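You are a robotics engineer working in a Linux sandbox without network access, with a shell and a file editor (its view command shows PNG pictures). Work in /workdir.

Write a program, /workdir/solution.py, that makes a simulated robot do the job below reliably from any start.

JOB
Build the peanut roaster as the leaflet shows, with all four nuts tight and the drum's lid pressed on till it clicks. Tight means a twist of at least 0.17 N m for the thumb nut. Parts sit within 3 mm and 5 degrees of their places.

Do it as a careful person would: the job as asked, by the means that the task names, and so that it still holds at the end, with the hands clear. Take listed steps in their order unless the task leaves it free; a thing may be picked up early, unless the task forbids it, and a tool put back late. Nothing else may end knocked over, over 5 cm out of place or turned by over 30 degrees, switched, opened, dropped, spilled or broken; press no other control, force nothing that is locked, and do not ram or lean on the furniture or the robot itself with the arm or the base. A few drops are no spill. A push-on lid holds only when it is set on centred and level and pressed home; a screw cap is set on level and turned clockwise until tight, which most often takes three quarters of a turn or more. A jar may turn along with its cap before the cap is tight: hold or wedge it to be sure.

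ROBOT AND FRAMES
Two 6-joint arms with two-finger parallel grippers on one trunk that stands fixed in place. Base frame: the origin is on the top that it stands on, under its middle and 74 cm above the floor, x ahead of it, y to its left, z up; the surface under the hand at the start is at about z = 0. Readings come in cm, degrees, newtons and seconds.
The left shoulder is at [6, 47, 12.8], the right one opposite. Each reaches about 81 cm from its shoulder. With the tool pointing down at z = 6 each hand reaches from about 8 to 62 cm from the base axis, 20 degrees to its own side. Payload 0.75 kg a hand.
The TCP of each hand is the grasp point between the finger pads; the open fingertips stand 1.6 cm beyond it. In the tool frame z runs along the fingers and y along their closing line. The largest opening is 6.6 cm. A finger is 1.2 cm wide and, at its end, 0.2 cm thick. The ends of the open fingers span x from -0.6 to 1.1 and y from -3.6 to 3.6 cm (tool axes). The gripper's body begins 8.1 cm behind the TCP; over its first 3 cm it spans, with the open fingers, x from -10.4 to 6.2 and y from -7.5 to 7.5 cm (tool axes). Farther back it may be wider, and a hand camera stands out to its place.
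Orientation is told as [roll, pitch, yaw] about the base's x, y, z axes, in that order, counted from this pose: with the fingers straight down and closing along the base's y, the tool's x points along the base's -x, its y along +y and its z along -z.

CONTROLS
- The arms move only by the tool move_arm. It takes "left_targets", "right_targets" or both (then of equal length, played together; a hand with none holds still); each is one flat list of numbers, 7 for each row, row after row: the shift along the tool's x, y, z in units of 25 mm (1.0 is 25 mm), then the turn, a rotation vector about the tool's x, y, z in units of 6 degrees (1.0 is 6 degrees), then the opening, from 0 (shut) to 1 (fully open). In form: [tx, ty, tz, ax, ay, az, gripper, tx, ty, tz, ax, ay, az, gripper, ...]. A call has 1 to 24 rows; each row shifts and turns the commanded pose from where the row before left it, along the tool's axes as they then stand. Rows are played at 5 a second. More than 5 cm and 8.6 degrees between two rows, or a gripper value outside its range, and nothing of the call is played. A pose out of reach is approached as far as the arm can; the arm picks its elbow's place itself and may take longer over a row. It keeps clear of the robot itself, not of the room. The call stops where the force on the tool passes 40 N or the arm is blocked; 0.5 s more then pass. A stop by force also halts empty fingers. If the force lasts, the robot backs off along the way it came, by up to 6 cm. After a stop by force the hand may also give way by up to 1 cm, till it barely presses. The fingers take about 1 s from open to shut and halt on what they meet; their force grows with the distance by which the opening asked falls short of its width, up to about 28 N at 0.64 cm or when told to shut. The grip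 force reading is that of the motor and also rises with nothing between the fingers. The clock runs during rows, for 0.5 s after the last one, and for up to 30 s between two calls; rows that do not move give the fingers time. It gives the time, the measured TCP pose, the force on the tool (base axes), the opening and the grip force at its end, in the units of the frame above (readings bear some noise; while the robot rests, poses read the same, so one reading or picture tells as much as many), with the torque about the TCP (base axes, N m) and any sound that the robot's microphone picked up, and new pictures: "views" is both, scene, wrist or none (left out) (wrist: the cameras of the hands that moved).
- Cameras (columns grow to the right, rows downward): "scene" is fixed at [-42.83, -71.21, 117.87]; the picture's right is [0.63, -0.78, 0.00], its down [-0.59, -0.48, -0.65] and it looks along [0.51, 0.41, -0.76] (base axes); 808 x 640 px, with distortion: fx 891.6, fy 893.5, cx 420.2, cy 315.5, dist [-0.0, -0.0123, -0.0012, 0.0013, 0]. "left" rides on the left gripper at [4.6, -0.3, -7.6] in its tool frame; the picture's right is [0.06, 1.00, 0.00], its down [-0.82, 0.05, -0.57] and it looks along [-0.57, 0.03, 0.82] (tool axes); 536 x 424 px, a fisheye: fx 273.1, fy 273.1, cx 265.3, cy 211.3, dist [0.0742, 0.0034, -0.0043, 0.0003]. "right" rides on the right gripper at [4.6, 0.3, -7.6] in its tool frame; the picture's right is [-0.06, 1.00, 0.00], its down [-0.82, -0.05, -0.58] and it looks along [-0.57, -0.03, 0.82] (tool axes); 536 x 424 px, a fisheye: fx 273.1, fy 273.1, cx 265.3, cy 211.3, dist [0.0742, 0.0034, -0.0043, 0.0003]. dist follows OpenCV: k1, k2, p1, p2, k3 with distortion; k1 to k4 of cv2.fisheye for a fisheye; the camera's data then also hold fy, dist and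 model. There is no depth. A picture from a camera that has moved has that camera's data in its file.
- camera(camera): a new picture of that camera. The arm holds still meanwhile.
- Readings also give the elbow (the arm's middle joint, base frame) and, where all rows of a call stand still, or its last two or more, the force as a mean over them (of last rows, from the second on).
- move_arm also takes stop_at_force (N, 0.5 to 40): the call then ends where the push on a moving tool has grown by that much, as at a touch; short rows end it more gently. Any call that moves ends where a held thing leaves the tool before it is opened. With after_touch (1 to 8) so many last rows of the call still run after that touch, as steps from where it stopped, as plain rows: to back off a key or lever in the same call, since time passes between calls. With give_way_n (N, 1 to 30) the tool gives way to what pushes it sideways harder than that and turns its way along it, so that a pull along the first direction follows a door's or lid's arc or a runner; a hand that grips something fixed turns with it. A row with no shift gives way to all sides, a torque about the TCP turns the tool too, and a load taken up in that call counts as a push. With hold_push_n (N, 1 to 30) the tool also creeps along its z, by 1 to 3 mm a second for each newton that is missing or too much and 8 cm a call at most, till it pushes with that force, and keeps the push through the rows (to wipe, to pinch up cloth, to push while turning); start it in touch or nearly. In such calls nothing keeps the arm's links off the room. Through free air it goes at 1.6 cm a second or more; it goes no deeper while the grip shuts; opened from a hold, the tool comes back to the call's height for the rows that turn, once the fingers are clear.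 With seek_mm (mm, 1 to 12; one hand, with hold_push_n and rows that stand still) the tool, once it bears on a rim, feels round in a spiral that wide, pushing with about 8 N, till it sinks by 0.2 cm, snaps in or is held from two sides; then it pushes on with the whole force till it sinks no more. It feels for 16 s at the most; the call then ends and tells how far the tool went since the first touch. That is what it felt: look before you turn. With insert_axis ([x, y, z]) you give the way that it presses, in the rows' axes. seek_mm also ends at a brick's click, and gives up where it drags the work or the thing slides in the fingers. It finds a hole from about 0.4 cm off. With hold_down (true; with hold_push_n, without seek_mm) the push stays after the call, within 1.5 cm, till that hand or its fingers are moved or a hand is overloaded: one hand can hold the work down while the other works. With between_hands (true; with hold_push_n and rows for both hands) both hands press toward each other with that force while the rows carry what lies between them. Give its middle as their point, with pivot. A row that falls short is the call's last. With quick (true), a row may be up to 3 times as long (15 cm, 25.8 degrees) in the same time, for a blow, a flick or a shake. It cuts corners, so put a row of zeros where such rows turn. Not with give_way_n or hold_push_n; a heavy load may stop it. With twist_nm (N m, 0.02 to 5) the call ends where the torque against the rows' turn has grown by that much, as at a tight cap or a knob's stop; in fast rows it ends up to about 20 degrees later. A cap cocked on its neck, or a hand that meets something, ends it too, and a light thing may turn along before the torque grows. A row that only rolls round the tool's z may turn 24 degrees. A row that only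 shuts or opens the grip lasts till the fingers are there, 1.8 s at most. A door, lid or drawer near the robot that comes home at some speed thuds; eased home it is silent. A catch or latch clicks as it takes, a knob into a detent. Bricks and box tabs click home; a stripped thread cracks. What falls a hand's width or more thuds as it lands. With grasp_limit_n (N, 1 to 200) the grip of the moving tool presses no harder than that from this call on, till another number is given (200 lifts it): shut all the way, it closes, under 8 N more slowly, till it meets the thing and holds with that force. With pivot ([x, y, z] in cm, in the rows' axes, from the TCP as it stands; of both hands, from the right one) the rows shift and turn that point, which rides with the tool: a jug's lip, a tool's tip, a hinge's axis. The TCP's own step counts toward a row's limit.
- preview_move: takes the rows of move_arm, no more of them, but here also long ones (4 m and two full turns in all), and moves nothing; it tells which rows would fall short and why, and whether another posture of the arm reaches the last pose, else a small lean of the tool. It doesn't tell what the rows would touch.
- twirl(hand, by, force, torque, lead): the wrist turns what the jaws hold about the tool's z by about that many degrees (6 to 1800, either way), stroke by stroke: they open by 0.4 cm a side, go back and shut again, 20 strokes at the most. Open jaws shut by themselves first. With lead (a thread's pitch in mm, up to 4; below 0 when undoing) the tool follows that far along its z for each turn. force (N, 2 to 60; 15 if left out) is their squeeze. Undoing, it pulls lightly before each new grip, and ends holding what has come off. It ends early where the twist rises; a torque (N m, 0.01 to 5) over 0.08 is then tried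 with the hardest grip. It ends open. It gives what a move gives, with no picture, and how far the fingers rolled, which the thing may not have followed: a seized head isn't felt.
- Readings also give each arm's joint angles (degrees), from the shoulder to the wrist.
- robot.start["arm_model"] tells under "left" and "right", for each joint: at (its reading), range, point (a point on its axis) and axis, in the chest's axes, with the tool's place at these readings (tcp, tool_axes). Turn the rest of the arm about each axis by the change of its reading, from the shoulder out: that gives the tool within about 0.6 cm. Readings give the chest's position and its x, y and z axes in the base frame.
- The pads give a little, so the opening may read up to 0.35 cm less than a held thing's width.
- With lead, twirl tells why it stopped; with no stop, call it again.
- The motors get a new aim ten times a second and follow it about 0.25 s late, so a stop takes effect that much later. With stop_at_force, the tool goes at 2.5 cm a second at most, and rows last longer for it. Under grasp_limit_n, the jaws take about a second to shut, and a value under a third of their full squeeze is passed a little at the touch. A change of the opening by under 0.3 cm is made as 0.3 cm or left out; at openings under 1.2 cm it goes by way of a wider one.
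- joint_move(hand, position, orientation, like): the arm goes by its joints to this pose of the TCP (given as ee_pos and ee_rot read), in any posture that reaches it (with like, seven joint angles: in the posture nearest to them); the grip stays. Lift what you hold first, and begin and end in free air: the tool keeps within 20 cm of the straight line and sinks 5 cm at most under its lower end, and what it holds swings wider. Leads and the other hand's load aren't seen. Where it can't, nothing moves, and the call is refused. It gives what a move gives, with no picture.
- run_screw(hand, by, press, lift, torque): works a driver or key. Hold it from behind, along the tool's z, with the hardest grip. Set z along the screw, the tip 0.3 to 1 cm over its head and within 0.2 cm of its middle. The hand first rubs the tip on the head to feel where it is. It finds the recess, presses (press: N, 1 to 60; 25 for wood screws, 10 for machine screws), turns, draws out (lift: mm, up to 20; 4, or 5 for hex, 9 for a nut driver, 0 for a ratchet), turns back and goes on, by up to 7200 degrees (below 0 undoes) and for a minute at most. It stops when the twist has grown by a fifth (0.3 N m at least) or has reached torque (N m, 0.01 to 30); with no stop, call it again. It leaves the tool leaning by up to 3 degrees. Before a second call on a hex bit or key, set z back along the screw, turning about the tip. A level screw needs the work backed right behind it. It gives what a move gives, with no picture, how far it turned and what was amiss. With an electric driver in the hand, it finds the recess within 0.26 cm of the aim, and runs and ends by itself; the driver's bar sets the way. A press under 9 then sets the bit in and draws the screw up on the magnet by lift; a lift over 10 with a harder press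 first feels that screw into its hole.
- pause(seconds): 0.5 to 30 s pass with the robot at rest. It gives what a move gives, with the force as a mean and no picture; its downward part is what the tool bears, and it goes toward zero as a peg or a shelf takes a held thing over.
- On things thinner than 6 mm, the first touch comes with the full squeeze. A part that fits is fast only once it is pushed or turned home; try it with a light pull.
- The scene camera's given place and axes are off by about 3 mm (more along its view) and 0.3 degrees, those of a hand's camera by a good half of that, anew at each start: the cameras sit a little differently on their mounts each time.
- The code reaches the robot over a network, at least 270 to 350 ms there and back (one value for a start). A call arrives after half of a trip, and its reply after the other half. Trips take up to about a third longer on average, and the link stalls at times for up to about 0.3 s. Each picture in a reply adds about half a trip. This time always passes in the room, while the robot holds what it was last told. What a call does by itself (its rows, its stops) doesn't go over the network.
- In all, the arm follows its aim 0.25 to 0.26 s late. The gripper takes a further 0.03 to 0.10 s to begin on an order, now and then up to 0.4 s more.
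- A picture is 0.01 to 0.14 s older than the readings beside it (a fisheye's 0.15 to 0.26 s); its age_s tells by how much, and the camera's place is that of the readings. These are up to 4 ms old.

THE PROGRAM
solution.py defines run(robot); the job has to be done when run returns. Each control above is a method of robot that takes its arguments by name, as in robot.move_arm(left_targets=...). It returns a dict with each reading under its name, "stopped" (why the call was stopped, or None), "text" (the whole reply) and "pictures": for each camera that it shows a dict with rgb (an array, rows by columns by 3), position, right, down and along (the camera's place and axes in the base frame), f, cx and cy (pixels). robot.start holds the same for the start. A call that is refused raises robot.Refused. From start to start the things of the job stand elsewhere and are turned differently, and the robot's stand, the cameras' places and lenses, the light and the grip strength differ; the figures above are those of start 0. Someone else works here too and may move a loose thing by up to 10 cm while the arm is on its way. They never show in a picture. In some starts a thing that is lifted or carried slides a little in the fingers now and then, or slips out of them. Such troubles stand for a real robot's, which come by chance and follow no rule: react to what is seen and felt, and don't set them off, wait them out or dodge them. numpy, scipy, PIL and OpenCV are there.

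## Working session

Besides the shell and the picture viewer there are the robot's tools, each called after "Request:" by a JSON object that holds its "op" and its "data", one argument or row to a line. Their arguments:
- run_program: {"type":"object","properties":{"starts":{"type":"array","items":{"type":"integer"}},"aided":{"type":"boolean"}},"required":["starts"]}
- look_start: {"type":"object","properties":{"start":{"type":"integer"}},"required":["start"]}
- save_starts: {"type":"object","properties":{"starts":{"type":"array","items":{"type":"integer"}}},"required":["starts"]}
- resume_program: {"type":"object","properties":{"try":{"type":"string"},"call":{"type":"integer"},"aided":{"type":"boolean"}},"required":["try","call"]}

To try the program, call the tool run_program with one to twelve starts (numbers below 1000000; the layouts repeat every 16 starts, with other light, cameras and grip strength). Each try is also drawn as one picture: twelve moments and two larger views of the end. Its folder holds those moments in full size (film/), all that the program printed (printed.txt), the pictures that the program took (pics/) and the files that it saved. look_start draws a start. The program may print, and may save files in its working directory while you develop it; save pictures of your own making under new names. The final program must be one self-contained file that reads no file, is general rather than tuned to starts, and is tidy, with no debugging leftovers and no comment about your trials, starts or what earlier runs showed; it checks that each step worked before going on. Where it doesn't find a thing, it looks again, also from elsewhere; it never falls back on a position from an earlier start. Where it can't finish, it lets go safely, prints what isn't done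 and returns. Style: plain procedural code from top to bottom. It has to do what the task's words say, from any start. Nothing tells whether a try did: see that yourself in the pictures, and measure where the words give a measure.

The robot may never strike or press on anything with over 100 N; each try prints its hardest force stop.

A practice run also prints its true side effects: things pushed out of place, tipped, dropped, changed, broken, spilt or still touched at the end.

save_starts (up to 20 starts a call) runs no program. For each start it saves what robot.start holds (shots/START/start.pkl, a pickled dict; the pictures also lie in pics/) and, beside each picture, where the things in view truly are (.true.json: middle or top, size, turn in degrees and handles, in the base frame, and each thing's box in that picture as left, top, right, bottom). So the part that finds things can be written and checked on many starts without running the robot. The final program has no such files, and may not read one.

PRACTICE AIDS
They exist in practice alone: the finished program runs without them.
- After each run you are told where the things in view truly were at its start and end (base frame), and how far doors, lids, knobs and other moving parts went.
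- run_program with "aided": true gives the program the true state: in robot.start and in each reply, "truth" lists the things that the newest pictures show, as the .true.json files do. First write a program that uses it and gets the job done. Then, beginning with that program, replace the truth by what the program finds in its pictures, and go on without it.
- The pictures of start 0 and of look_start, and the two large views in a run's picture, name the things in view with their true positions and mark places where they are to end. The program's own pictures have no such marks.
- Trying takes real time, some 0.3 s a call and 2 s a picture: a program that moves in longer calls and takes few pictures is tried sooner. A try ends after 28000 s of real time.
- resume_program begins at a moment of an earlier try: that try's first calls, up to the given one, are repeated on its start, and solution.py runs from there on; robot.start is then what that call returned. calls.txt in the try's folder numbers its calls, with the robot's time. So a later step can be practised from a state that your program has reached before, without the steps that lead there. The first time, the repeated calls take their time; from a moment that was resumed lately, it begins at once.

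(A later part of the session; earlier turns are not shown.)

View /workdir/viz/scenes0.png

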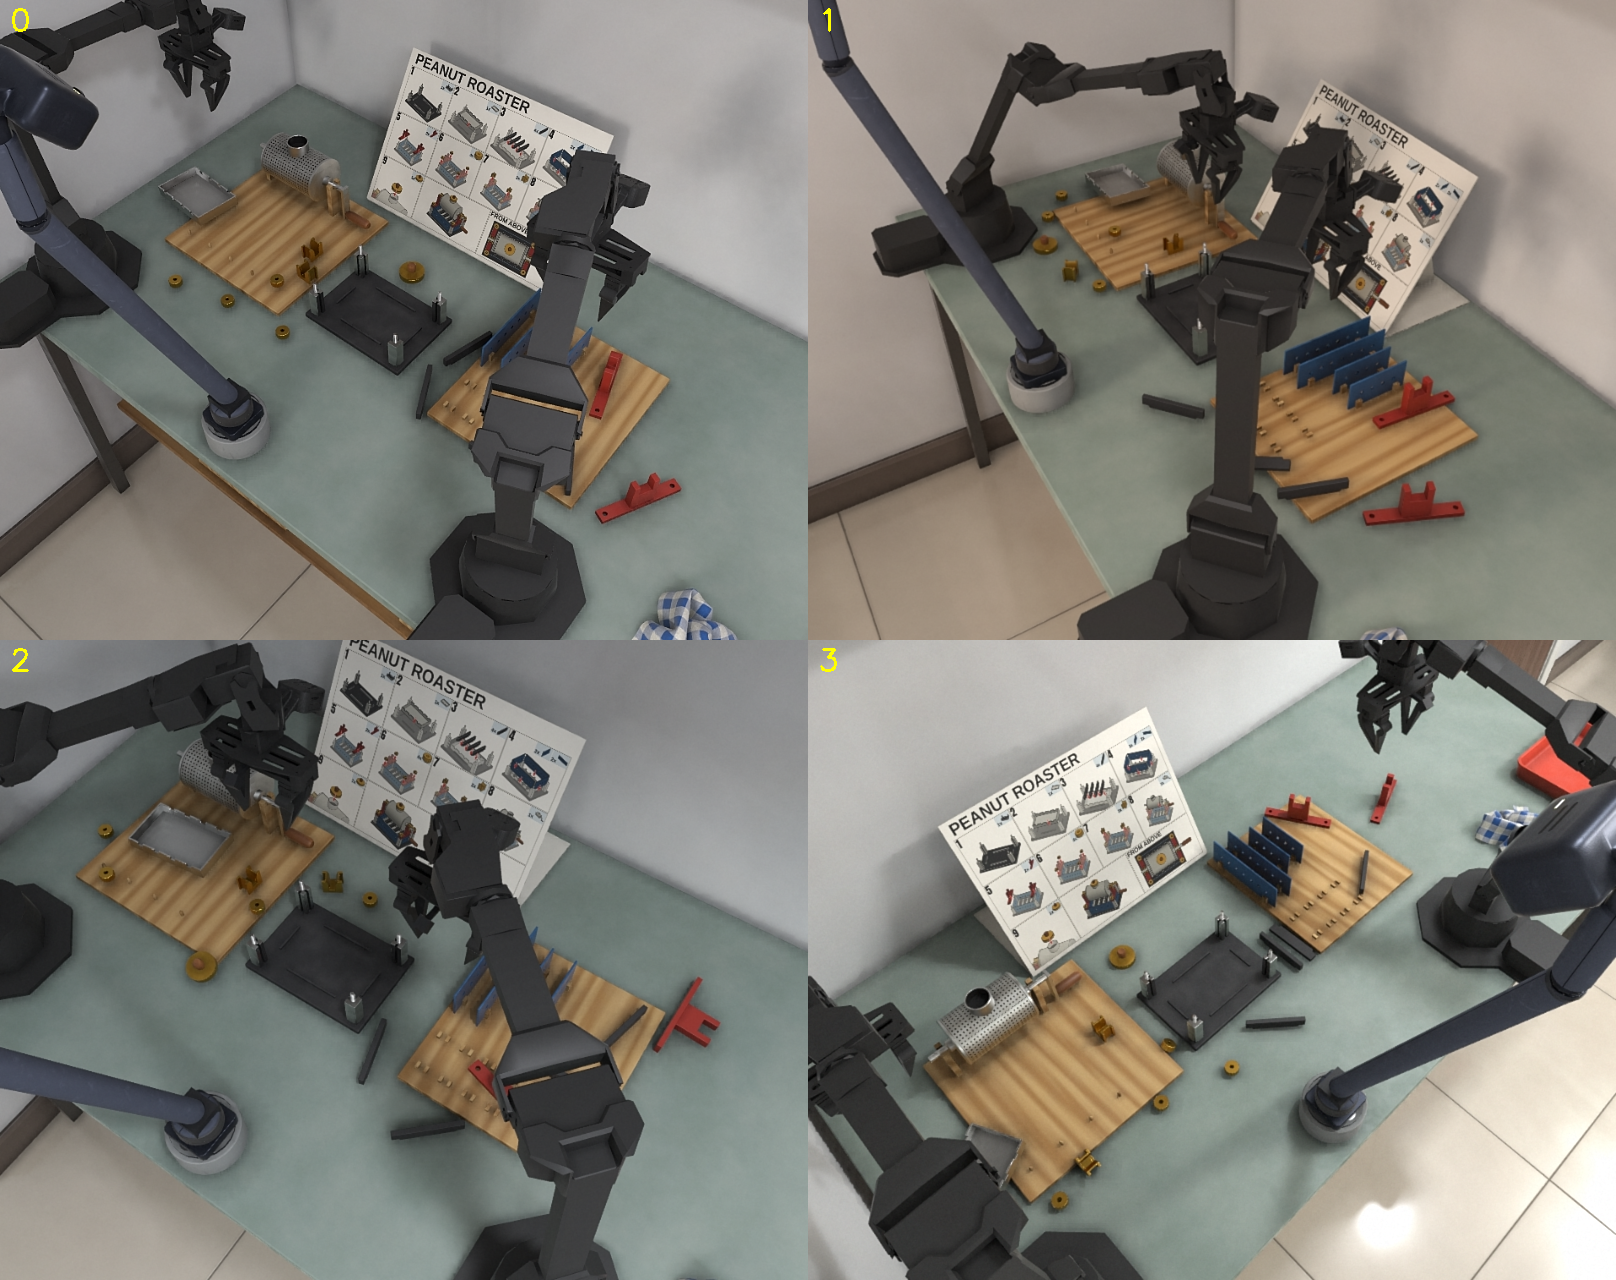

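View /workdir/viz/scenes1.png

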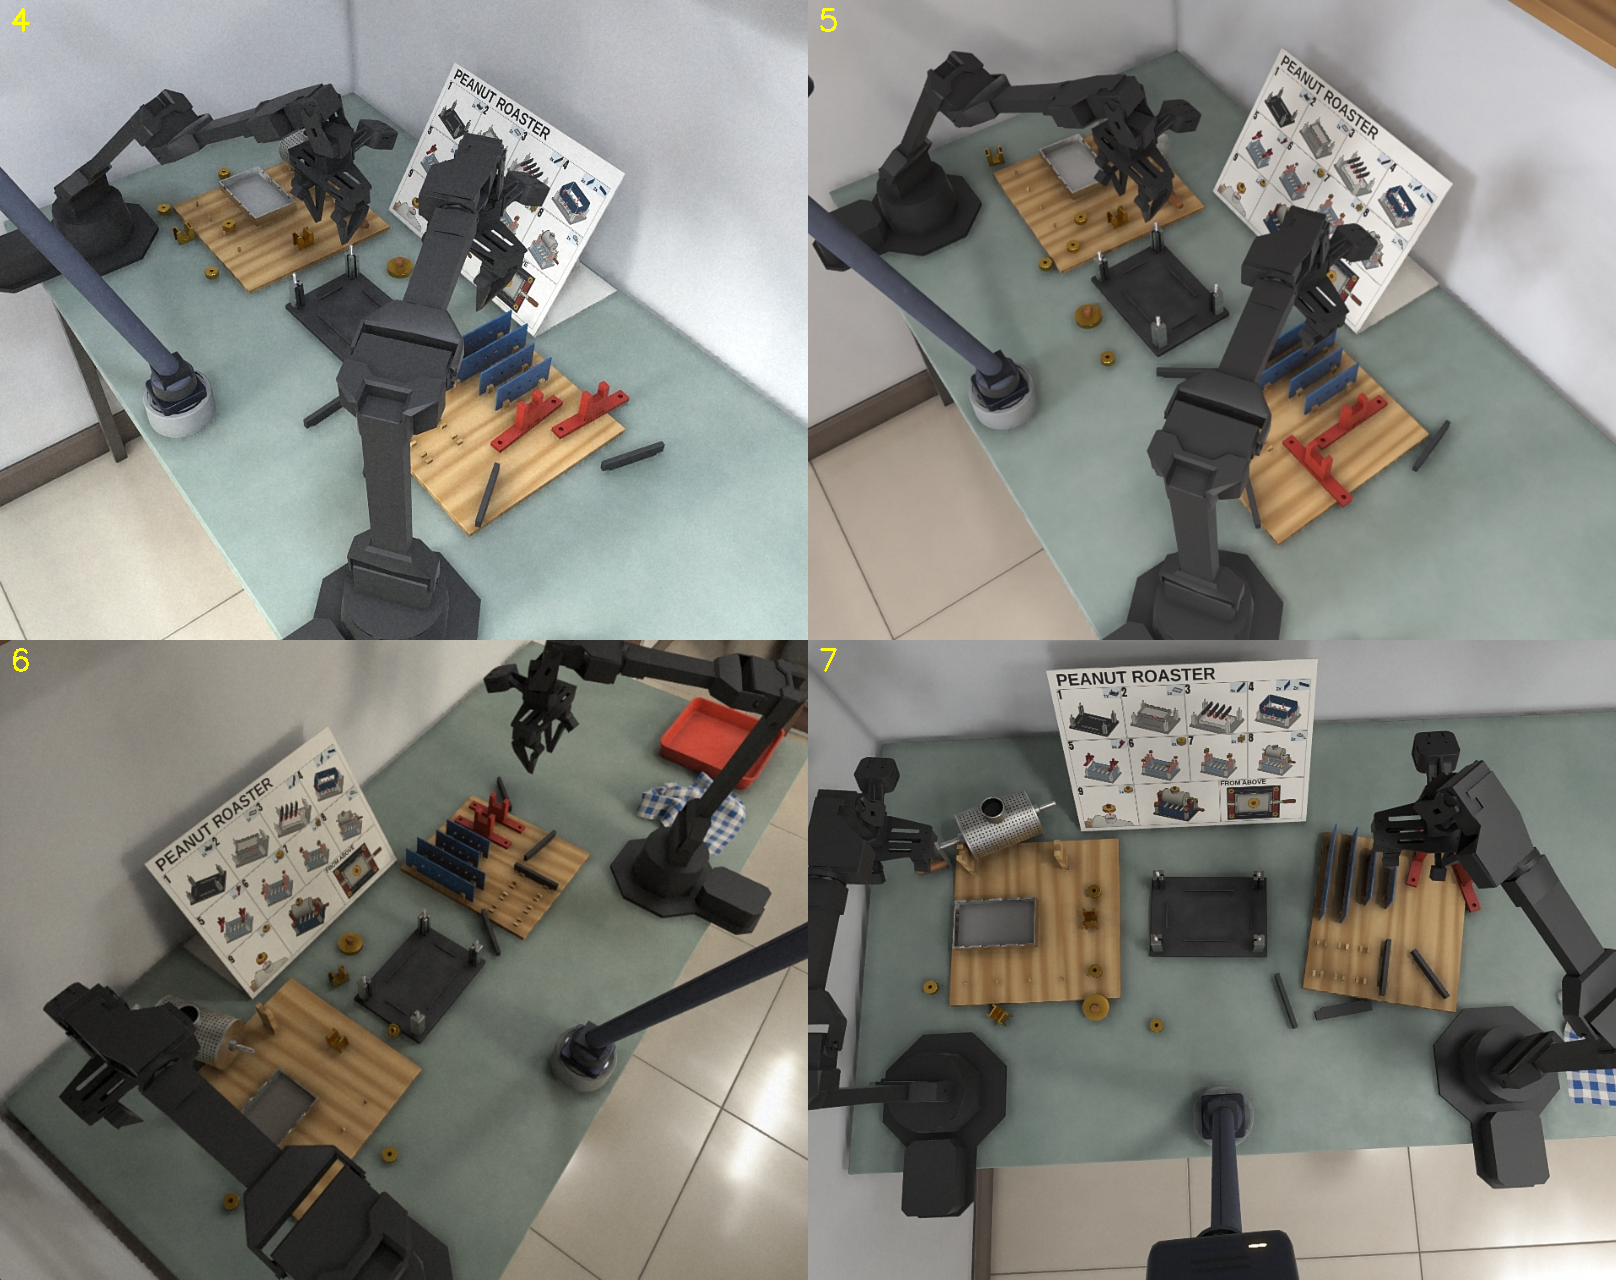

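View /workdir/viz/scenes2.png

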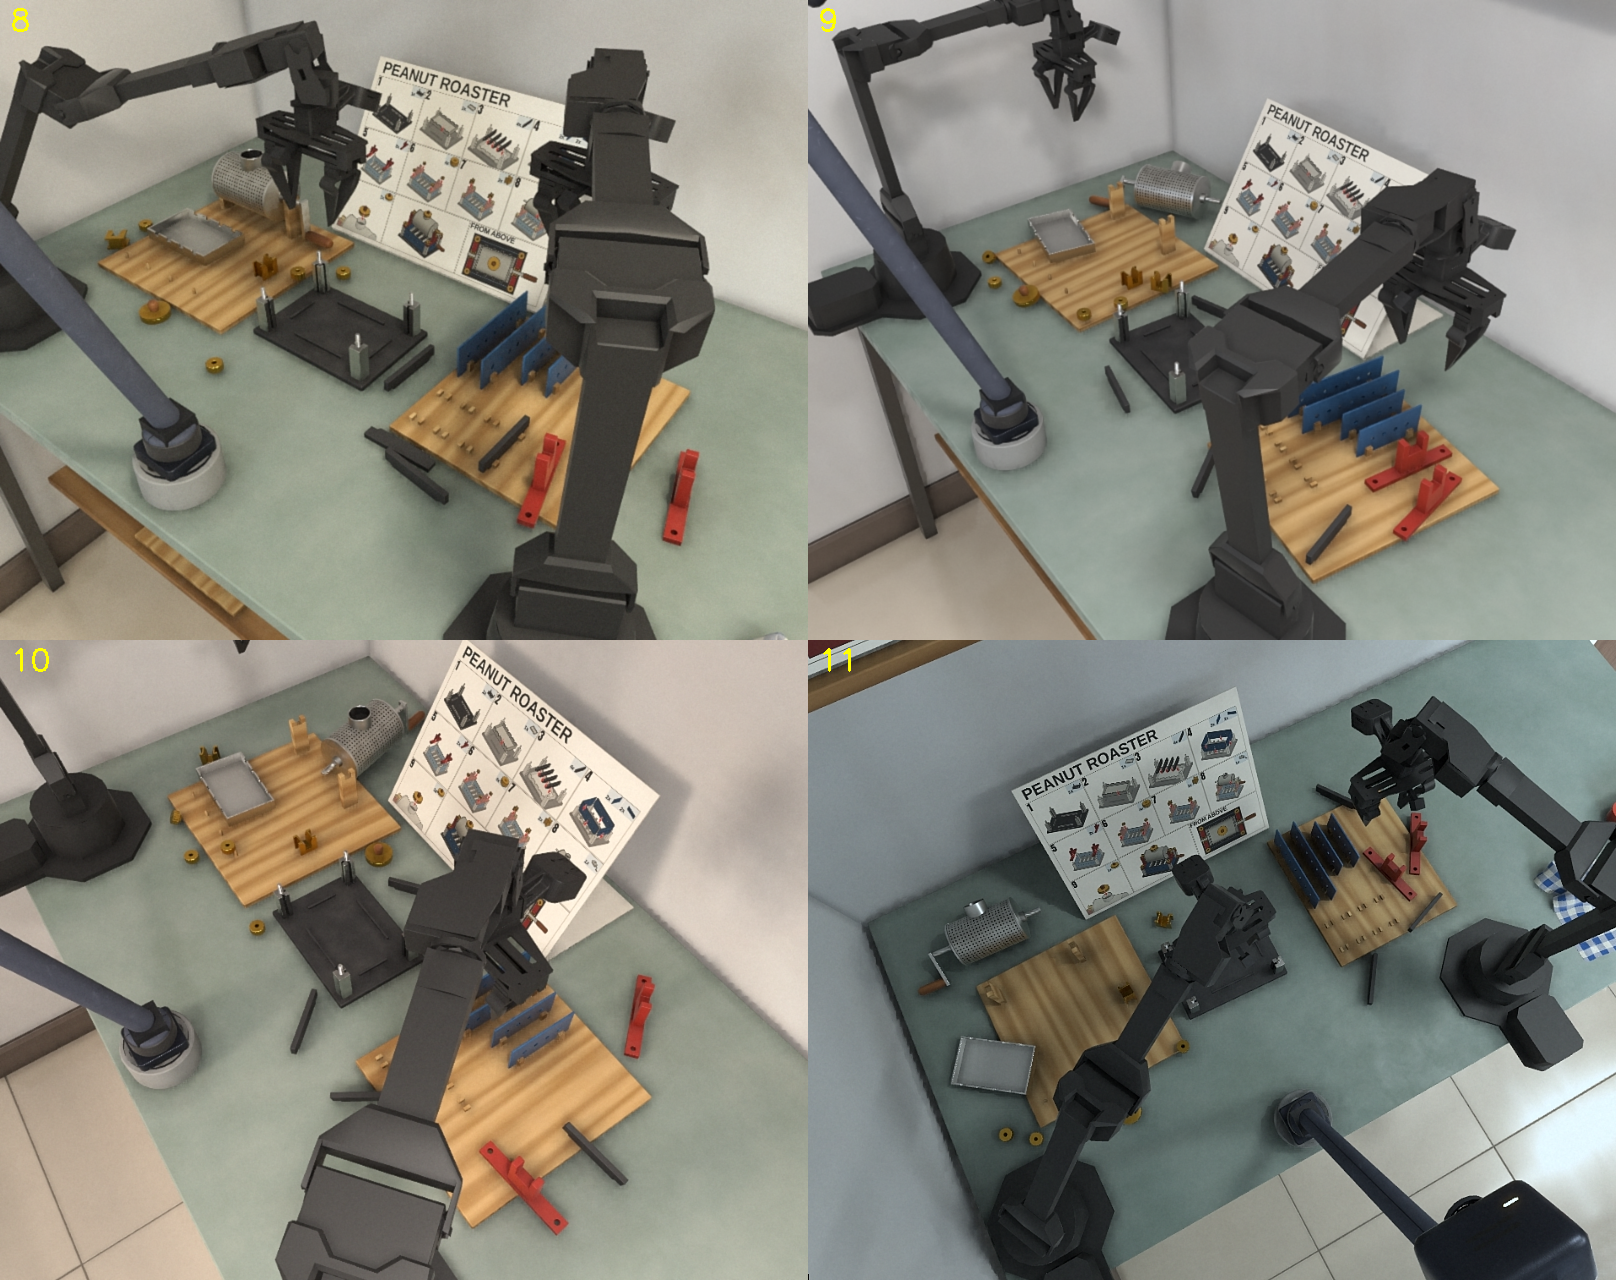

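View /workdir/viz/scenes3.png

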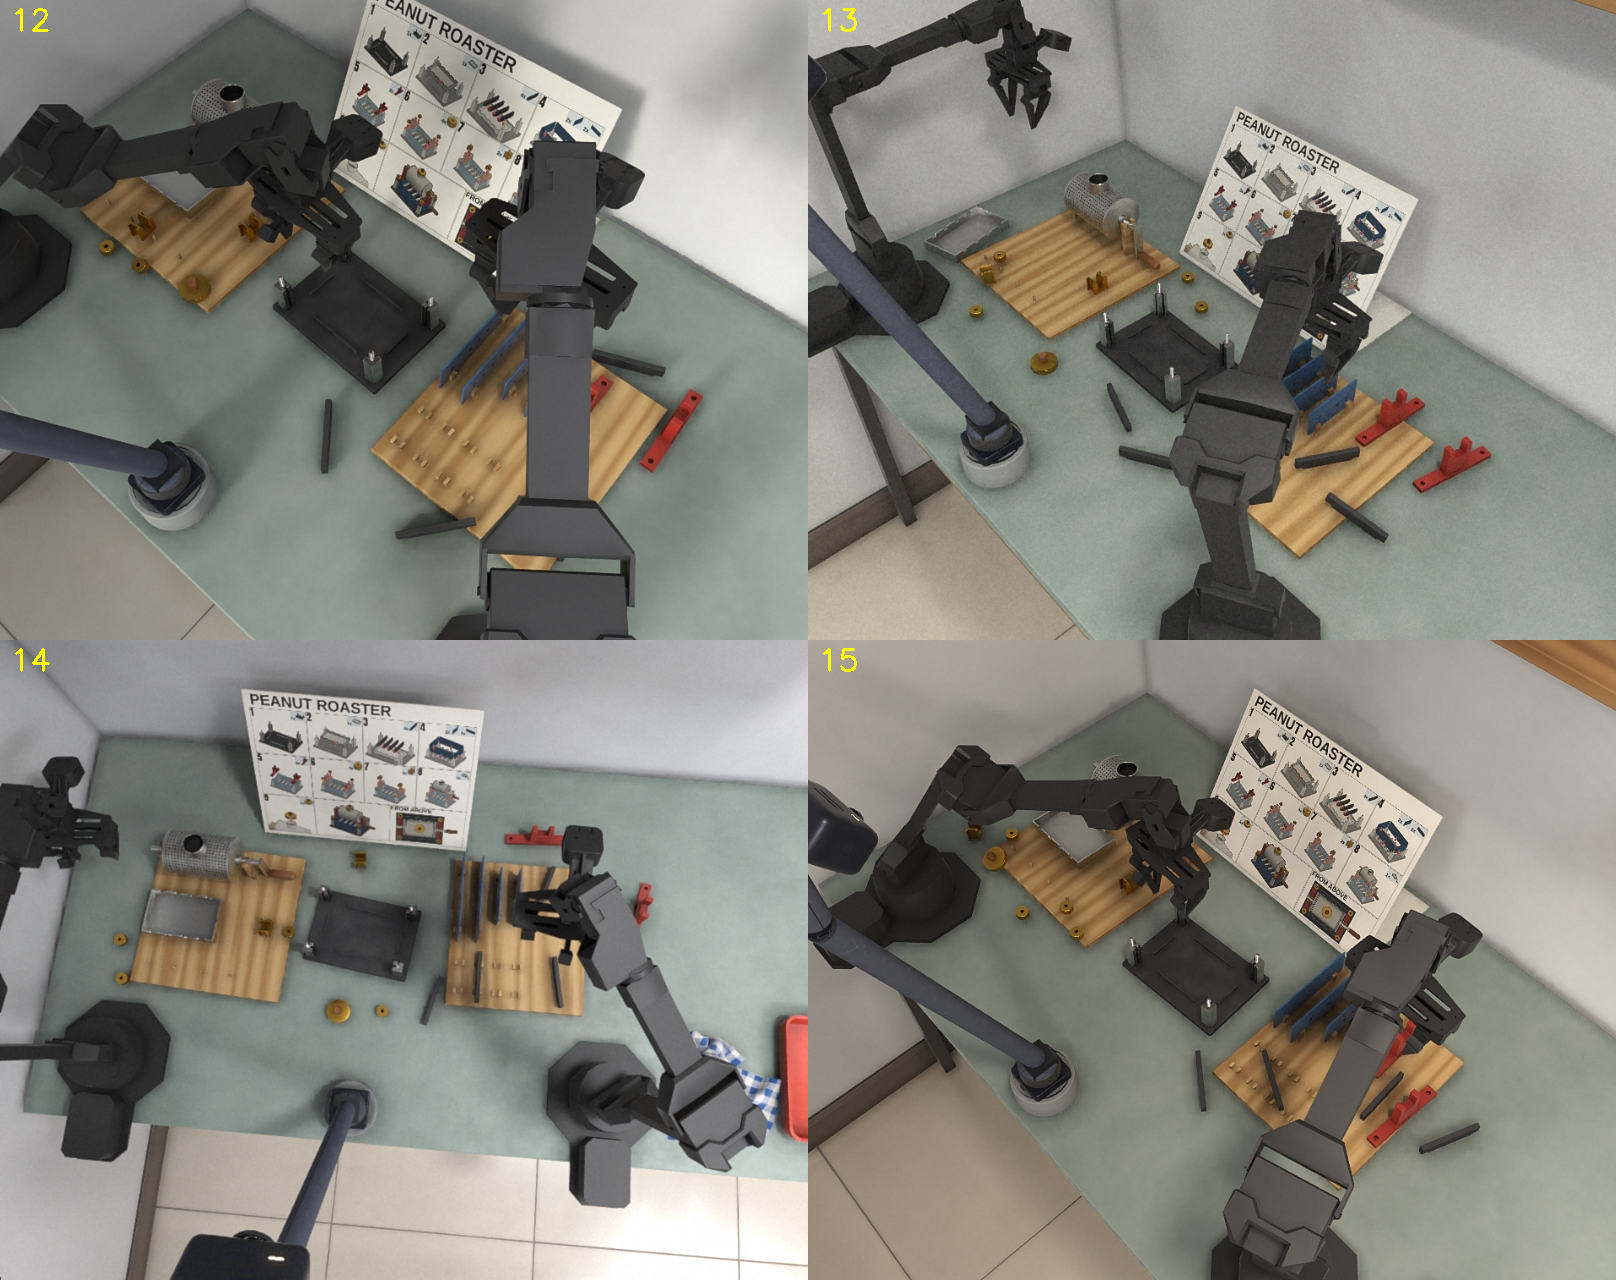

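```bash
cd /workdir; mkdir -p dev; pip list 2>/dev/null | head -40; which gcc g++ cc; cat > dev/explib.py <<'EOF'
import numpy as np, pickle, time
from scipy.spatial.transform import Rotation as Rot
R0=np.diag([-1.,1,-1])
LOG=[]
def rot_of(rpy): return Rot.from_euler('xyz',rpy,degrees=True).as_matrix()@R0
def rpy_of(R): return Rot.from_matrix(R@R0).as_euler('xyz',degrees=True)
S={}
def begin(robot):
    S['robot']=robot; S['r']=robot.start
    for h in ('left','right'):
        S[h]=dict(p=np.array(robot.start[h+'_ee_pos'],float),R=rot_of(robot.start[h+'_ee_rot']),g=1.0)
    LOG.append(('start',None,{k:v for k,v in robot.start.items()}))
def log(tag,r,h=None):
    S['r']=r
    LOG.append((tag,{k:dict(S[k]) for k in ('left','right')},r))
    if h: print(tag,'t',r['time'],'cmd',np.round(S[h]['p'],2),np.round(rpy_of(S[h]['R']),1),'got',r[h+'_ee_pos'],r[h+'_ee_rot'],'F',r[h+'_ft_force'],'T',r[h+'_ft_torque'],'w',r[h+'_grip_width'],r[h+'_finger_force'],'stop',r['stopped'])
def go(h,p=None,R=None,g=None,step=3.0,astep=7.0,still=0,tag='',**kw):
    s=S[h]
    p=s['p'] if p is None else np.array(p,float)
    R=s['R'] if R is None else (rot_of(R) if np.ndim(R)==1 else R)
    g=s['g'] if g is None else g
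    rv=Rot.from_matrix(s['R'].T@R).as_rotvec(degrees=True)
    n=int(max(1,np.ceil(np.linalg.norm(p-s['p'])/step),np.ceil(np.linalg.norm(rv)/astep)))
    rows=[];Rc=s['R'].copy();d=(p-s['p'])/n
    for i in range(n):
        rows.append([*(Rc.T@d/2.5),*(rv/n/6),g]); Rc=Rc@Rot.from_rotvec(rv/n,degrees=True).as_matrix()
    rows+=[[0,0,0,0,0,0,g]]*still
    s['p'],s['R'],s['g']=p,R,g
    views=kw.pop('views','none')
    while rows:
        part,rows=rows[:24],rows[24:]
        r=S['robot'].move_arm(**{h+'_targets':[float(x) for row in part for x in row]},views=views if not rows else 'none',**kw)
        if r['stopped']: break
    log(tag,r,h)
    return r
def snap(cam,tag=''):
    r=S['robot'].camera(camera=cam)
    log('pic '+cam+' '+tag,r)
    return r
def cam_pose(eye,target,h,up=None,az=None):
    """tool pose that puts the hand camera at eye, looking at target; az: heading of the picture's down"""
    eye=np.array(eye,float);a=np.array(target,float)-eye;a/=np.linalg.norm(a)
    d=np.array([np.cos(np.radians(az)),np.sin(np.radians(az)),0]) if az is not None else np.array([0,0,1.])
    d=d-a*(d@a);d/=np.linalg.norm(d);r=np.cross(d,a)
    Rc=np.stack([r,d,a],1)
    sg=1 if h=='left' else -1
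    M=np.array([[0.06*sg,1,0],[-0.82,0.05*sg,-0.57],[-0.57,0.03*sg,0.82]]).T
    u,_,vt=np.linalg.svd(M);M=u@vt
    R=Rc@M.T
    return eye-R@np.array([4.6,-0.3*sg,-7.6]),R
def finish():
    pickle.dump(LOG,open('log.pkl','wb'))
EOF
cat > dev/e1.py <<'EOF'
def run(robot):
    begin(robot)
    print([a for a in dir(robot) if not a.startswith('_')])
    try:
        h='right'
        go(h,still=3,tag='still')
        go(h,still=3,tag='still')
        go(h,[30,-25,25],[0,0,30],still=2,tag='a')
        r=snap(h); print(r['text']); print(r.keys())
        for i,(eye,tg) in enumerate([([38,-8,30],[62,-2,14]),([44,-12,28],[62,-10,18]),([44,-2,28],[62,4,18])]):
            p,R=cam_pose(eye,tg,h)
            go(h,p,R,still=2,tag='leaf%d'%i)
            snap(h)
        go(h,[30,-25,25],[0,0,30],still=2,tag='a')
        go(h,[26,-8,16],[0,0,45],still=2,tag='b')
        snap(h)
        for i in range(6): go(h,S[h]['p']+[0.1,0,0],still=1,tag='+x')
        for i in range(10): go(h,S[h]['p']+[-0.1,0,0],still=1,tag='-x')
        for i in range(6): go(h,S[h]['p']+[0,0,0.2],still=1,tag='+z')
        for i in range(10): go(h,S[h]['p']+[0,0,-0.2],still=1,tag='-z')
        snap(h)
        r=snap('scene')
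        print(r['text'])
    finally:
        finish()
EOF
cat dev/explib.py dev/e1.py > solution.py
```

```text
which: no gcc in (/usr/local/sbin:/usr/local/bin:/usr/sbin:/usr/bin:/sbin:/bin)
which: no g++ in (/usr/local/sbin:/usr/local/bin:/usr/sbin:/usr/bin:/sbin:/bin)
which: no cc in (/usr/local/sbin:/usr/local/bin:/usr/sbin:/usr/bin:/sbin:/bin)
```

Request:
{"op": "run_program", "data": {
  "starts": [0],
  "aided": true
}}

```text
start 0: the program ran to its end; ended at 61 s after 47 calls; force stops 0; side effects: none; picture: runs/003_start0/film.png
truly, at the start (base frame, cm): roaster base middle [31.5, -2.0, 4.1], turned -90.0 degrees; ash pan middle [32.7, 45.4, 1.7], turned 82.0 degrees; grate bar middle [35.3, -18.5, 1.0], turned -14.0 degrees; grate bar middle [26.4, -44.2, 2.0], turned 29.0 degrees; grate bar middle [23.8, -18.3, 1.0], turned -152.0 degrees; grate bar middle [20.4, -35.0, 1.0], turned -90.0 degrees; long side panel middle [42.0, -22.4, 3.6], turned 0.0 degrees; short end panel middle [43.0, -30.0, 3.6], turned 0.0 degrees; red bridge middle [28.5, -55.0, 3.0], turned 62.0 degrees; brass bearing middle [30.6, 13.9, 2.4], turned -4.0 degrees; long side panel middle [42.0, -26.2, 3.6], turned 0.0 degrees; short end panel middle [43.0, -33.8, 3.6], turned 0.0 degrees; red bridge middle [43.2, -40.5, 4.0], turned 106.0 degrees; brass bearing middle [35.2, 17.0, 2.4], turned -90.0 degrees; roasting drum middle [46.5, 26.9, 7.6], turned -90.0 degrees; thumb nut middle [25.9, 16.9, 1.8], turned 33.0 degrees
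truly, at the end (base frame, cm): roaster base middle [31.5, -2.0, 4.1], turned -90.0 degrees; ash pan middle [32.7, 45.4, 1.7], turned 82.0 degrees; grate bar middle [35.3, -18.5, 1.0], turned -14.0 degrees; grate bar middle [26.4, -44.2, 2.0], turned 29.0 degrees; grate bar middle [23.8, -18.3, 1.0], turned -152.0 degrees; grate bar middle [20.4, -35.0, 1.0], turned -90.0 degrees; long side panel middle [42.0, -22.4, 3.6], turned 0.0 degrees; short end panel middle [43.0, -30.0, 3.6], turned 0.0 degrees; red bridge middle [28.5, -55.0, 3.0], turned 62.0 degrees; brass bearing middle [30.6, 13.9, 2.4], turned -4.0 degrees; long side panel middle [42.0, -26.2, 3.6], turned 0.0 degrees; short end panel middle [43.0, -33.8, 3.6], turned 0.0 degrees; red bridge middle [43.2, -40.5, 4.0], turned 106.0 degrees; brass bearing middle [35.2, 17.0, 2.4], turned -90.0 degrees; roasting drum middle [46.5, 26.9, 7.6], turned -90.0 degrees; thumb nut middle [25.9, 16.9, 1.8], turned 33.0 degrees
59, 15.82] [-0.1, 0.7, 38.0] F [1.4, 1.6, 1.0] T [-0.13, -0.02, 0.02] w 6.6 0.0 stop None
+z t 41.3 cmd [25.6 -8.  16.2] [ 0.  0. 45.] got [25.02, -11.52, 15.84] [-0.1, 0.8, 38.0] F [1.0, 1.6, -1.2] T [0.08, -0.07, 0.02] w 6.6 0.0 stop None
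+z t 42.5 cmd [25.6 -8.  16.4] [ 0.  0. 45.] got [24.98, -11.67, 15.85] [-0.2, 1.1, 38.0] F [0.2, -0.9, -1.4] T [0.09, -0.1, 0.0] w 6.6 0.0 stop None
+z t 43.7 cmd [25.6 -8.  16.6] [ 0.  0. 45.] got [24.93, -11.76, 15.89] [-0.4, 1.4, 38.0] F [-0.6, -0.9, -2.0] T [0.09, -0.04, 0.01] w 6.6 0.1 stop None
+z t 45.0 cmd [25.6 -8.  16.8] [ 0.  0. 45.] got [24.92, -11.75, 16.01] [-0.4, 1.4, 38.0] F [0.2, -0.5, -1.8] T [0.09, -0.08, -0.04] w 6.6 0.2 stop None
+z t 46.2 cmd [25.6 -8.  17. ] [ 0.  0. 45.] got [24.89, -11.69, 16.25] [-0.4, 1.4, 38.0] F [-1.3, -0.6, -2.0] T [0.06, -0.07, -0.01] w 6.6 0.0 stop None
+z t 47.4 cmd [25.6 -8.  17.2] [ 0.  0. 45.] got [24.88, -11.69, 16.39] [-0.4, 1.5, 38.0] F [-0.4, 0.1, -2.7] T [0.07, -0.08, 0.02] w 6.6 0.0 stop None
-z t 48.6 cmd [25.6 -8.  17. ] [ 0.  0. 45.] got [24.88, -11.67, 16.39] [-0.4, 1.4, 38.0] F [0.8, 1.7, -0.7] T [-0.13, 0.02, 0.0] w 6.6 0.1 stop None
-z t 49.8 cmd [25.6 -8.  16.8] [ 0.  0. 45.] got [24.98, -11.57, 16.38] [-0.3, 1.1, 38.0] F [2.1, 2.4, 1.1] T [-0.1, 0.03, 0.0] w 6.6 0.0 stop None
-z t 51.1 cmd [25.6 -8.  16.6] [ 0.  0. 45.] got [24.99, -11.52, 16.29] [-0.2, 1.0, 38.0] F [2.5, 3.7, 1.5] T [-0.15, 0.04, 0.01] w 6.6 0.2 stop None
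-z t 52.3 cmd [25.6 -8.  16.4] [ 0.  0. 45.] got [24.96, -11.54, 16.09] [-0.2, 1.0, 38.0] F [2.4, 2.6, 1.8] T [-0.12, 0.04, -0.05] w 6.6 0.0 stop None
-z t 53.6 cmd [25.6 -8.  16.2] [ 0.  0. 45.] got [25.0, -11.5, 16.04] [-0.1, 0.8, 38.0] F [1.1, 2.0, 0.8] T [-0.12, 0.02, 0.03] w 6.6 0.1 stop None
-z t 54.9 cmd [25.6 -8.  16. ] [ 0.  0. 45.] got [25.03, -11.45, 15.99] [0.0, 0.6, 38.0] F [0.6, 1.5, 2.5] T [-0.13, 0.01, 0.03] w 6.6 0.1 stop None
-z t 56.1 cmd [25.6 -8.  15.8] [ 0.  0. 45.] got [24.98, -11.53, 15.69] [-0.1, 0.7, 38.0] F [0.7, 0.8, 0.5] T [-0.08, 0.01, 0.0] w 6.6 0.1 stop None
-z t 57.3 cmd [25.6 -8.  15.6] [ 0.  0. 45.] got [24.98, -11.5, 15.58] [0.0, 0.6, 38.0] F [1.1, 2.0, 1.9] T [-0.12, 0.03, 0.02] w 6.6 0.0 stop None
-z t 58.5 cmd [25.6 -8.  15.4] [ 0.  0. 45.] got [24.98, -11.54, 15.42] [0.0, 0.6, 38.0] F [1.1, 2.8, 1.4] T [-0.13, 0.02, 0.02] w 6.6 0.0 stop None
-z t 59.7 cmd [25.6 -8.  15.2] [ 0.  0. 45.] got [25.01, -11.48, 15.36] [0.0, 0.5, 38.0] F [0.6, 1.4, 1.3] T [-0.13, 0.0, -0.02] w 6.6 0.1 stop None
taken
```

```bash
cd /workdir; cat runs/003_start0/printed.txt | head -90; ls runs/003_start0 runs/003_start0/pics; cat runs/003_start0/calls.txt | head -20
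```

```text
['Refused', 'start']
still t 1.5 cmd [ 29.16 -38.61  33.1 ] [-0.1  0.7  0.1] got [29.14, -38.61, 33.1] [-0.2, 0.6, 0.2] F [0.1, -0.3, 0.4] T [0.08, 0.03, 0.0] w 6.6 0.1 stop None
still t 3.1 cmd [ 29.16 -38.61  33.1 ] [-0.1  0.7  0.1] got [29.14, -38.61, 33.1] [-0.2, 0.6, 0.2] F [0.1, -0.6, 0.8] T [0.0, 0.05, 0.01] w 6.6 0.0 stop None
a t 5.6 cmd [ 30. -25.  25.] [ 0.  0. 30.] got [29.87, -25.13, 25.15] [0.0, 0.0, 29.8] F [-1.3, -1.5, -0.2] T [-0.12, 0.06, 0.0] w 6.6 0.0 stop None
taken
dict_keys(['stopped', 'text', 'taken', 'truth', 'pictures'])
leaf0 t 8.9 cmd [44.95 -6.31 24.72] [ -1.5 -22.3  17.7] got [44.96, -6.52, 24.42] [-2.1, -21.8, 18.0] F [-2.4, -3.0, -1.2] T [-0.08, 0.11, 0.01] w 6.6 0.1 stop None
leaf1 t 11.2 cmd [ 51.46 -11.21  23.23] [ -1.8 -26.2  10.1] got [51.63, -11.38, 23.18] [-2.1, -26.1, 10.2] F [1.5, 1.1, 2.0] T [0.0, 0.13, -0.02] w 6.6 0.0 stop None
leaf2 t 13.1 cmd [51.21  0.36 23.38] [ -1.9 -27.4  22.2] got [51.26, -6.17, 23.02] [-2.2, -26.3, 15.4] F [-2.5, -3.7, -0.9] T [0.11, -0.05, 0.06] w 6.6 0.0 stop None
a t 17.2 cmd [ 30. -25.  25.] [ 0.  0. 30.] got [27.48, -28.72, 25.03] [-0.2, 0.7, 23.0] F [3.7, 2.9, 1.5] T [0.04, -0.1, -0.04] w 6.6 0.0 stop None
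b t 20.0 cmd [26. -8. 16.] [ 0.  0. 45.] got [25.15, -11.9, 15.94] [-0.1, 0.9, 38.1] F [-1.0, -3.6, -0.4] T [-0.11, 0.0, -0.01] w 6.6 0.0 stop None
+x t 21.7 cmd [26.1 -8.  16. ] [ 0.  0. 45.] got [25.19, -11.83, 15.94] [0.0, 0.7, 38.1] F [-1.2, -2.3, 0.7] T [-0.13, 0.04, 0.0] w 6.6 0.0 stop None
+x t 22.9 cmd [26.2 -8.  16. ] [ 0.  0. 45.] got [25.25, -11.86, 15.93] [0.0, 0.7, 38.0] F [-2.4, -3.1, -0.6] T [0.01, -0.07, -0.02] w 6.6 0.0 stop None
+x t 24.1 cmd [26.3 -8.  16. ] [ 0.  0. 45.] got [25.41, -11.8, 15.94] [0.0, 0.6, 38.0] F [-2.2, -3.3, -1.7] T [0.04, -0.03, 0.0] w 6.6 0.1 stop None
+x t 25.4 cmd [26.4 -8.  16. ] [ 0.  0. 45.] got [25.46, -11.8, 15.93] [0.0, 0.6, 38.1] F [-1.7, -4.4, -0.8] T [0.06, -0.05, -0.04] w 6.6 0.1 stop None
+x t 26.6 cmd [26.5 -8.  16. ] [ 0.  0. 45.] got [25.57, -11.79, 15.96] [0.0, 0.5, 38.1] F [-1.4, -2.5, -1.5] T [0.06, -0.07, 0.0] w 6.6 0.0 stop None
+x t 27.9 cmd [26.6 -8.  16. ] [ 0.  0. 45.] got [25.66, -11.72, 16.02] [0.1, 0.5, 38.1] F [-2.7, -2.6, -1.5] T [0.08, -0.07, -0.03] w 6.6 0.1 stop None
-x t 29.1 cmd [26.5 -8.  16. ] [ 0.  0. 45.] got [25.66, -11.72, 16.02] [0.1, 0.5, 38.1] F [-2.3, -3.8, -0.9] T [0.08, -0.11, -0.01] w 6.6 0.0 stop None
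-x t 30.3 cmd [26.4 -8.  16. ] [ 0.  0. 45.] got [25.66, -11.71, 16.02] [0.1, 0.5, 38.1] F [-1.2, -3.5, -1.5] T [0.08, -0.09, -0.02] w 6.6 0.1 stop None
-x t 31.5 cmd [26.3 -8.  16. ] [ 0.  0. 45.] got [25.65, -11.71, 16.02] [0.1, 0.5, 38.1] F [-0.9, -1.6, -0.5] T [0.06, -0.07, 0.0] w 6.6 0.1 stop None
-x t 32.7 cmd [26.2 -8.  16. ] [ 0.  0. 45.] got [25.64, -11.7, 16.02] [0.1, 0.5, 38.1] F [-0.7, -1.1, -0.1] T [-0.02, -0.03, 0.0] w 6.6 0.0 stop None
-x t 33.9 cmd [26.1 -8.  16. ] [ 0.  0. 45.] got [25.49, -11.65, 16.0] [0.0, 0.5, 38.1] F [-0.3, 0.3, 0.7] T [-0.03, -0.05, 0.02] w 6.6 0.2 stop None
-x t 35.1 cmd [26. -8. 16.] [ 0.  0. 45.] got [25.45, -11.63, 16.0] [0.0, 0.5, 38.1] F [0.1, 0.3, 0.4] T [-0.05, 0.0, 0.0] w 6.6 0.0 stop None
-x t 36.4 cmd [25.9 -8.  16. ] [ 0.  0. 45.] got [25.36, -11.63, 15.92] [0.0, 0.6, 38.0] F [2.2, 2.6, 1.6] T [-0.11, 0.01, -0.02] w 6.6 0.2 stop None
-x t 37.6 cmd [25.8 -8.  16. ] [ 0.  0. 45.] got [25.19, -11.56, 15.91] [0.0, 0.6, 38.0] F [2.5, 2.6, 0.5] T [-0.1, 0.0, 0.03] w 6.6 0.1 stop None
-x t 38.8 cmd [25.7 -8.  16. ] [ 0.  0. 45.] got [25.19, -11.56, 15.91] [0.0, 0.6, 38.0] F [2.1, 2.4, 0.7] T [-0.11, 0.02, -0.01] w 6.6 0.1 stop None
-x t 40.0 cmd [25.6 -8.  16. ] [ 0.  0. 45.] got [25.08, -11.59, 15.82] [-0.1, 0.7, 38.0] F [1.4, 1.6, 1.0] T [-0.13, -0.02, 0.02] w 6.6 0.0 stop None
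+z t 41.3 cmd [25.6 -8.  16.2] [ 0.  0. 45.] got [25.02, -11.52, 15.84] [-0.1, 0.8, 38.0] F [1.0, 1.6, -1.2] T [0.08, -0.07, 0.02] w 6.6 0.0 stop None
+z t 42.5 cmd [25.6 -8.  16.4] [ 0.  0. 45.] got [24.98, -11.67, 15.85] [-0.2, 1.1, 38.0] F [0.2, -0.9, -1.4] T [0.09, -0.1, 0.0] w 6.6 0.0 stop None
+z t 43.7 cmd [25.6 -8.  16.6] [ 0.  0. 45.] got [24.93, -11.76, 15.89] [-0.4, 1.4, 38.0] F [-0.6, -0.9, -2.0] T [0.09, -0.04, 0.01] w 6.6 0.1 stop None
+z t 45.0 cmd [25.6 -8.  16.8] [ 0.  0. 45.] got [24.92, -11.75, 16.01] [-0.4, 1.4, 38.0] F [0.2, -0.5, -1.8] T [0.09, -0.08, -0.04] w 6.6 0.2 stop None
+z t 46.2 cmd [25.6 -8.  17. ] [ 0.  0. 45.] got [24.89, -11.69, 16.25] [-0.4, 1.4, 38.0] F [-1.3, -0.6, -2.0] T [0.06, -0.07, -0.01] w 6.6 0.0 stop None
+z t 47.4 cmd [25.6 -8.  17.2] [ 0.  0. 45.] got [24.88, -11.69, 16.39] [-0.4, 1.5, 38.0] F [-0.4, 0.1, -2.7] T [0.07, -0.08, 0.02] w 6.6 0.0 stop None
-z t 48.6 cmd [25.6 -8.  17. ] [ 0.  0. 45.] got [24.88, -11.67, 16.39] [-0.4, 1.4, 38.0] F [0.8, 1.7, -0.7] T [-0.13, 0.02, 0.0] w 6.6 0.1 stop None
-z t 49.8 cmd [25.6 -8.  16.8] [ 0.  0. 45.] got [24.98, -11.57, 16.38] [-0.3, 1.1, 38.0] F [2.1, 2.4, 1.1] T [-0.1, 0.03, 0.0] w 6.6 0.0 stop None
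-z t 51.1 cmd [25.6 -8.  16.6] [ 0.  0. 45.] got [24.99, -11.52, 16.29] [-0.2, 1.0, 38.0] F [2.5, 3.7, 1.5] T [-0.15, 0.04, 0.01] w 6.6 0.2 stop None
-z t 52.3 cmd [25.6 -8.  16.4] [ 0.  0. 45.] got [24.96, -11.54, 16.09] [-0.2, 1.0, 38.0] F [2.4, 2.6, 1.8] T [-0.12, 0.04, -0.05] w 6.6 0.0 stop None
-z t 53.6 cmd [25.6 -8.  16.2] [ 0.  0. 45.] got [25.0, -11.5, 16.04] [-0.1, 0.8, 38.0] F [1.1, 2.0, 0.8] T [-0.12, 0.02, 0.03] w 6.6 0.1 stop None
-z t 54.9 cmd [25.6 -8.  16. ] [ 0.  0. 45.] got [25.03, -11.45, 15.99] [0.0, 0.6, 38.0] F [0.6, 1.5, 2.5] T [-0.13, 0.01, 0.03] w 6.6 0.1 stop None
-z t 56.1 cmd [25.6 -8.  15.8] [ 0.  0. 45.] got [24.98, -11.53, 15.69] [-0.1, 0.7, 38.0] F [0.7, 0.8, 0.5] T [-0.08, 0.01, 0.0] w 6.6 0.1 stop None
-z t 57.3 cmd [25.6 -8.  15.6] [ 0.  0. 45.] got [24.98, -11.5, 15.58] [0.0, 0.6, 38.0] F [1.1, 2.0, 1.9] T [-0.12, 0.03, 0.02] w 6.6 0.0 stop None
-z t 58.5 cmd [25.6 -8.  15.4] [ 0.  0. 45.] got [24.98, -11.54, 15.42] [0.0, 0.6, 38.0] F [1.1, 2.8, 1.4] T [-0.13, 0.02, 0.02] w 6.6 0.0 stop None
-z t 59.7 cmd [25.6 -8.  15.2] [ 0.  0. 45.] got [25.01, -11.48, 15.36] [0.0, 0.5, 38.0] F [0.6, 1.4, 1.3] T [-0.13, 0.0, -0.02] w 6.6 0.1 stop None
taken
runs/003_start0:
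calls.txt
film
film.png
log.pkl
pics
printed.txt
solution.py

runs/003_start0/pics:
000_left.json
000_left.png
000_right.json
000_right.png
000_scene.json
000_scene.png
005_right.json
005_right.png
007_right.json
007_right.png
010_right.json
010_right.png
012_right.json
012_right.png
016_right.json
016_right.png
056_right.json
056_right.png
057_scene.json
057_scene.png
1 1.5 s move_arm
2 3.1 s move_arm
3 5.6 s move_arm
4 5.9 s camera
5 8.9 s move_arm
6 9.2 s camera
7 11.2 s move_arm
8 11.5 s camera
9 13.1 s move_arm
10 13.4 s camera
11 17.2 s move_arm
12 20.0 s move_arm
13 20.3 s camera
14 21.7 s move_arm
15 22.9 s move_arm
16 24.1 s move_arm
17 25.4 s move_arm
18 26.6 s move_arm
19 27.9 s move_arm
20 29.1 s move_arm
```

View /workdir/runs/003_start0/film.png

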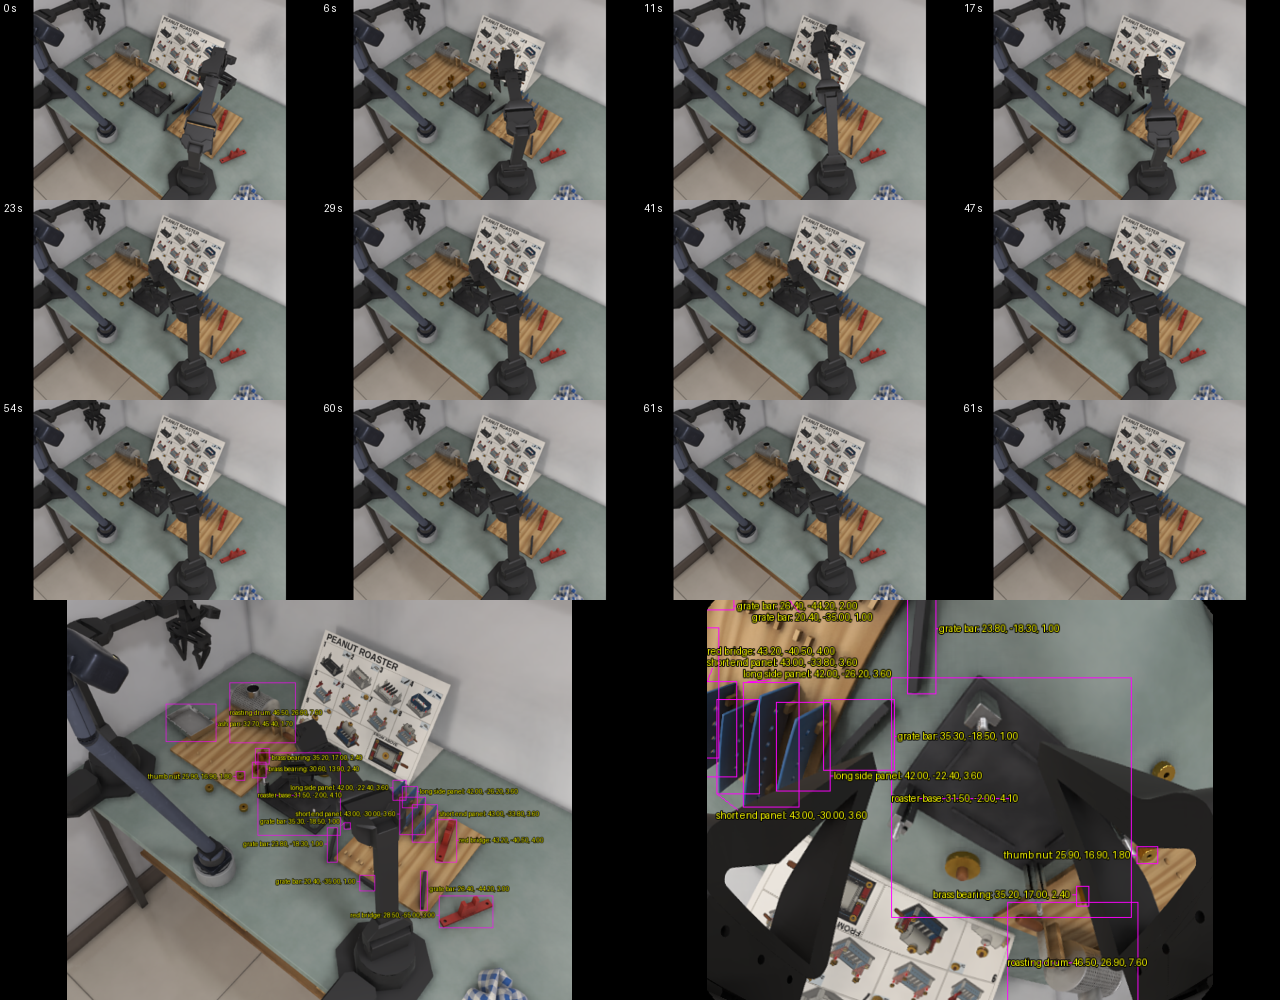

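```bash
cd /workdir; python3 -c "
import cv2,numpy as np
ims=[cv2.resize(cv2.imread(f'runs/003_start0/pics/{n}_right.png')[::-1,::-1],None,fx=1.7,fy=1.7,interpolation=cv2.INTER_CUBIC) for n in ['007','010','012','016']]
cv2.imwrite('viz/a.png',np.vstack([np.hstack(ims[:2]),np.hstack(ims[2:])]))
"
```

```text
(no output)
```

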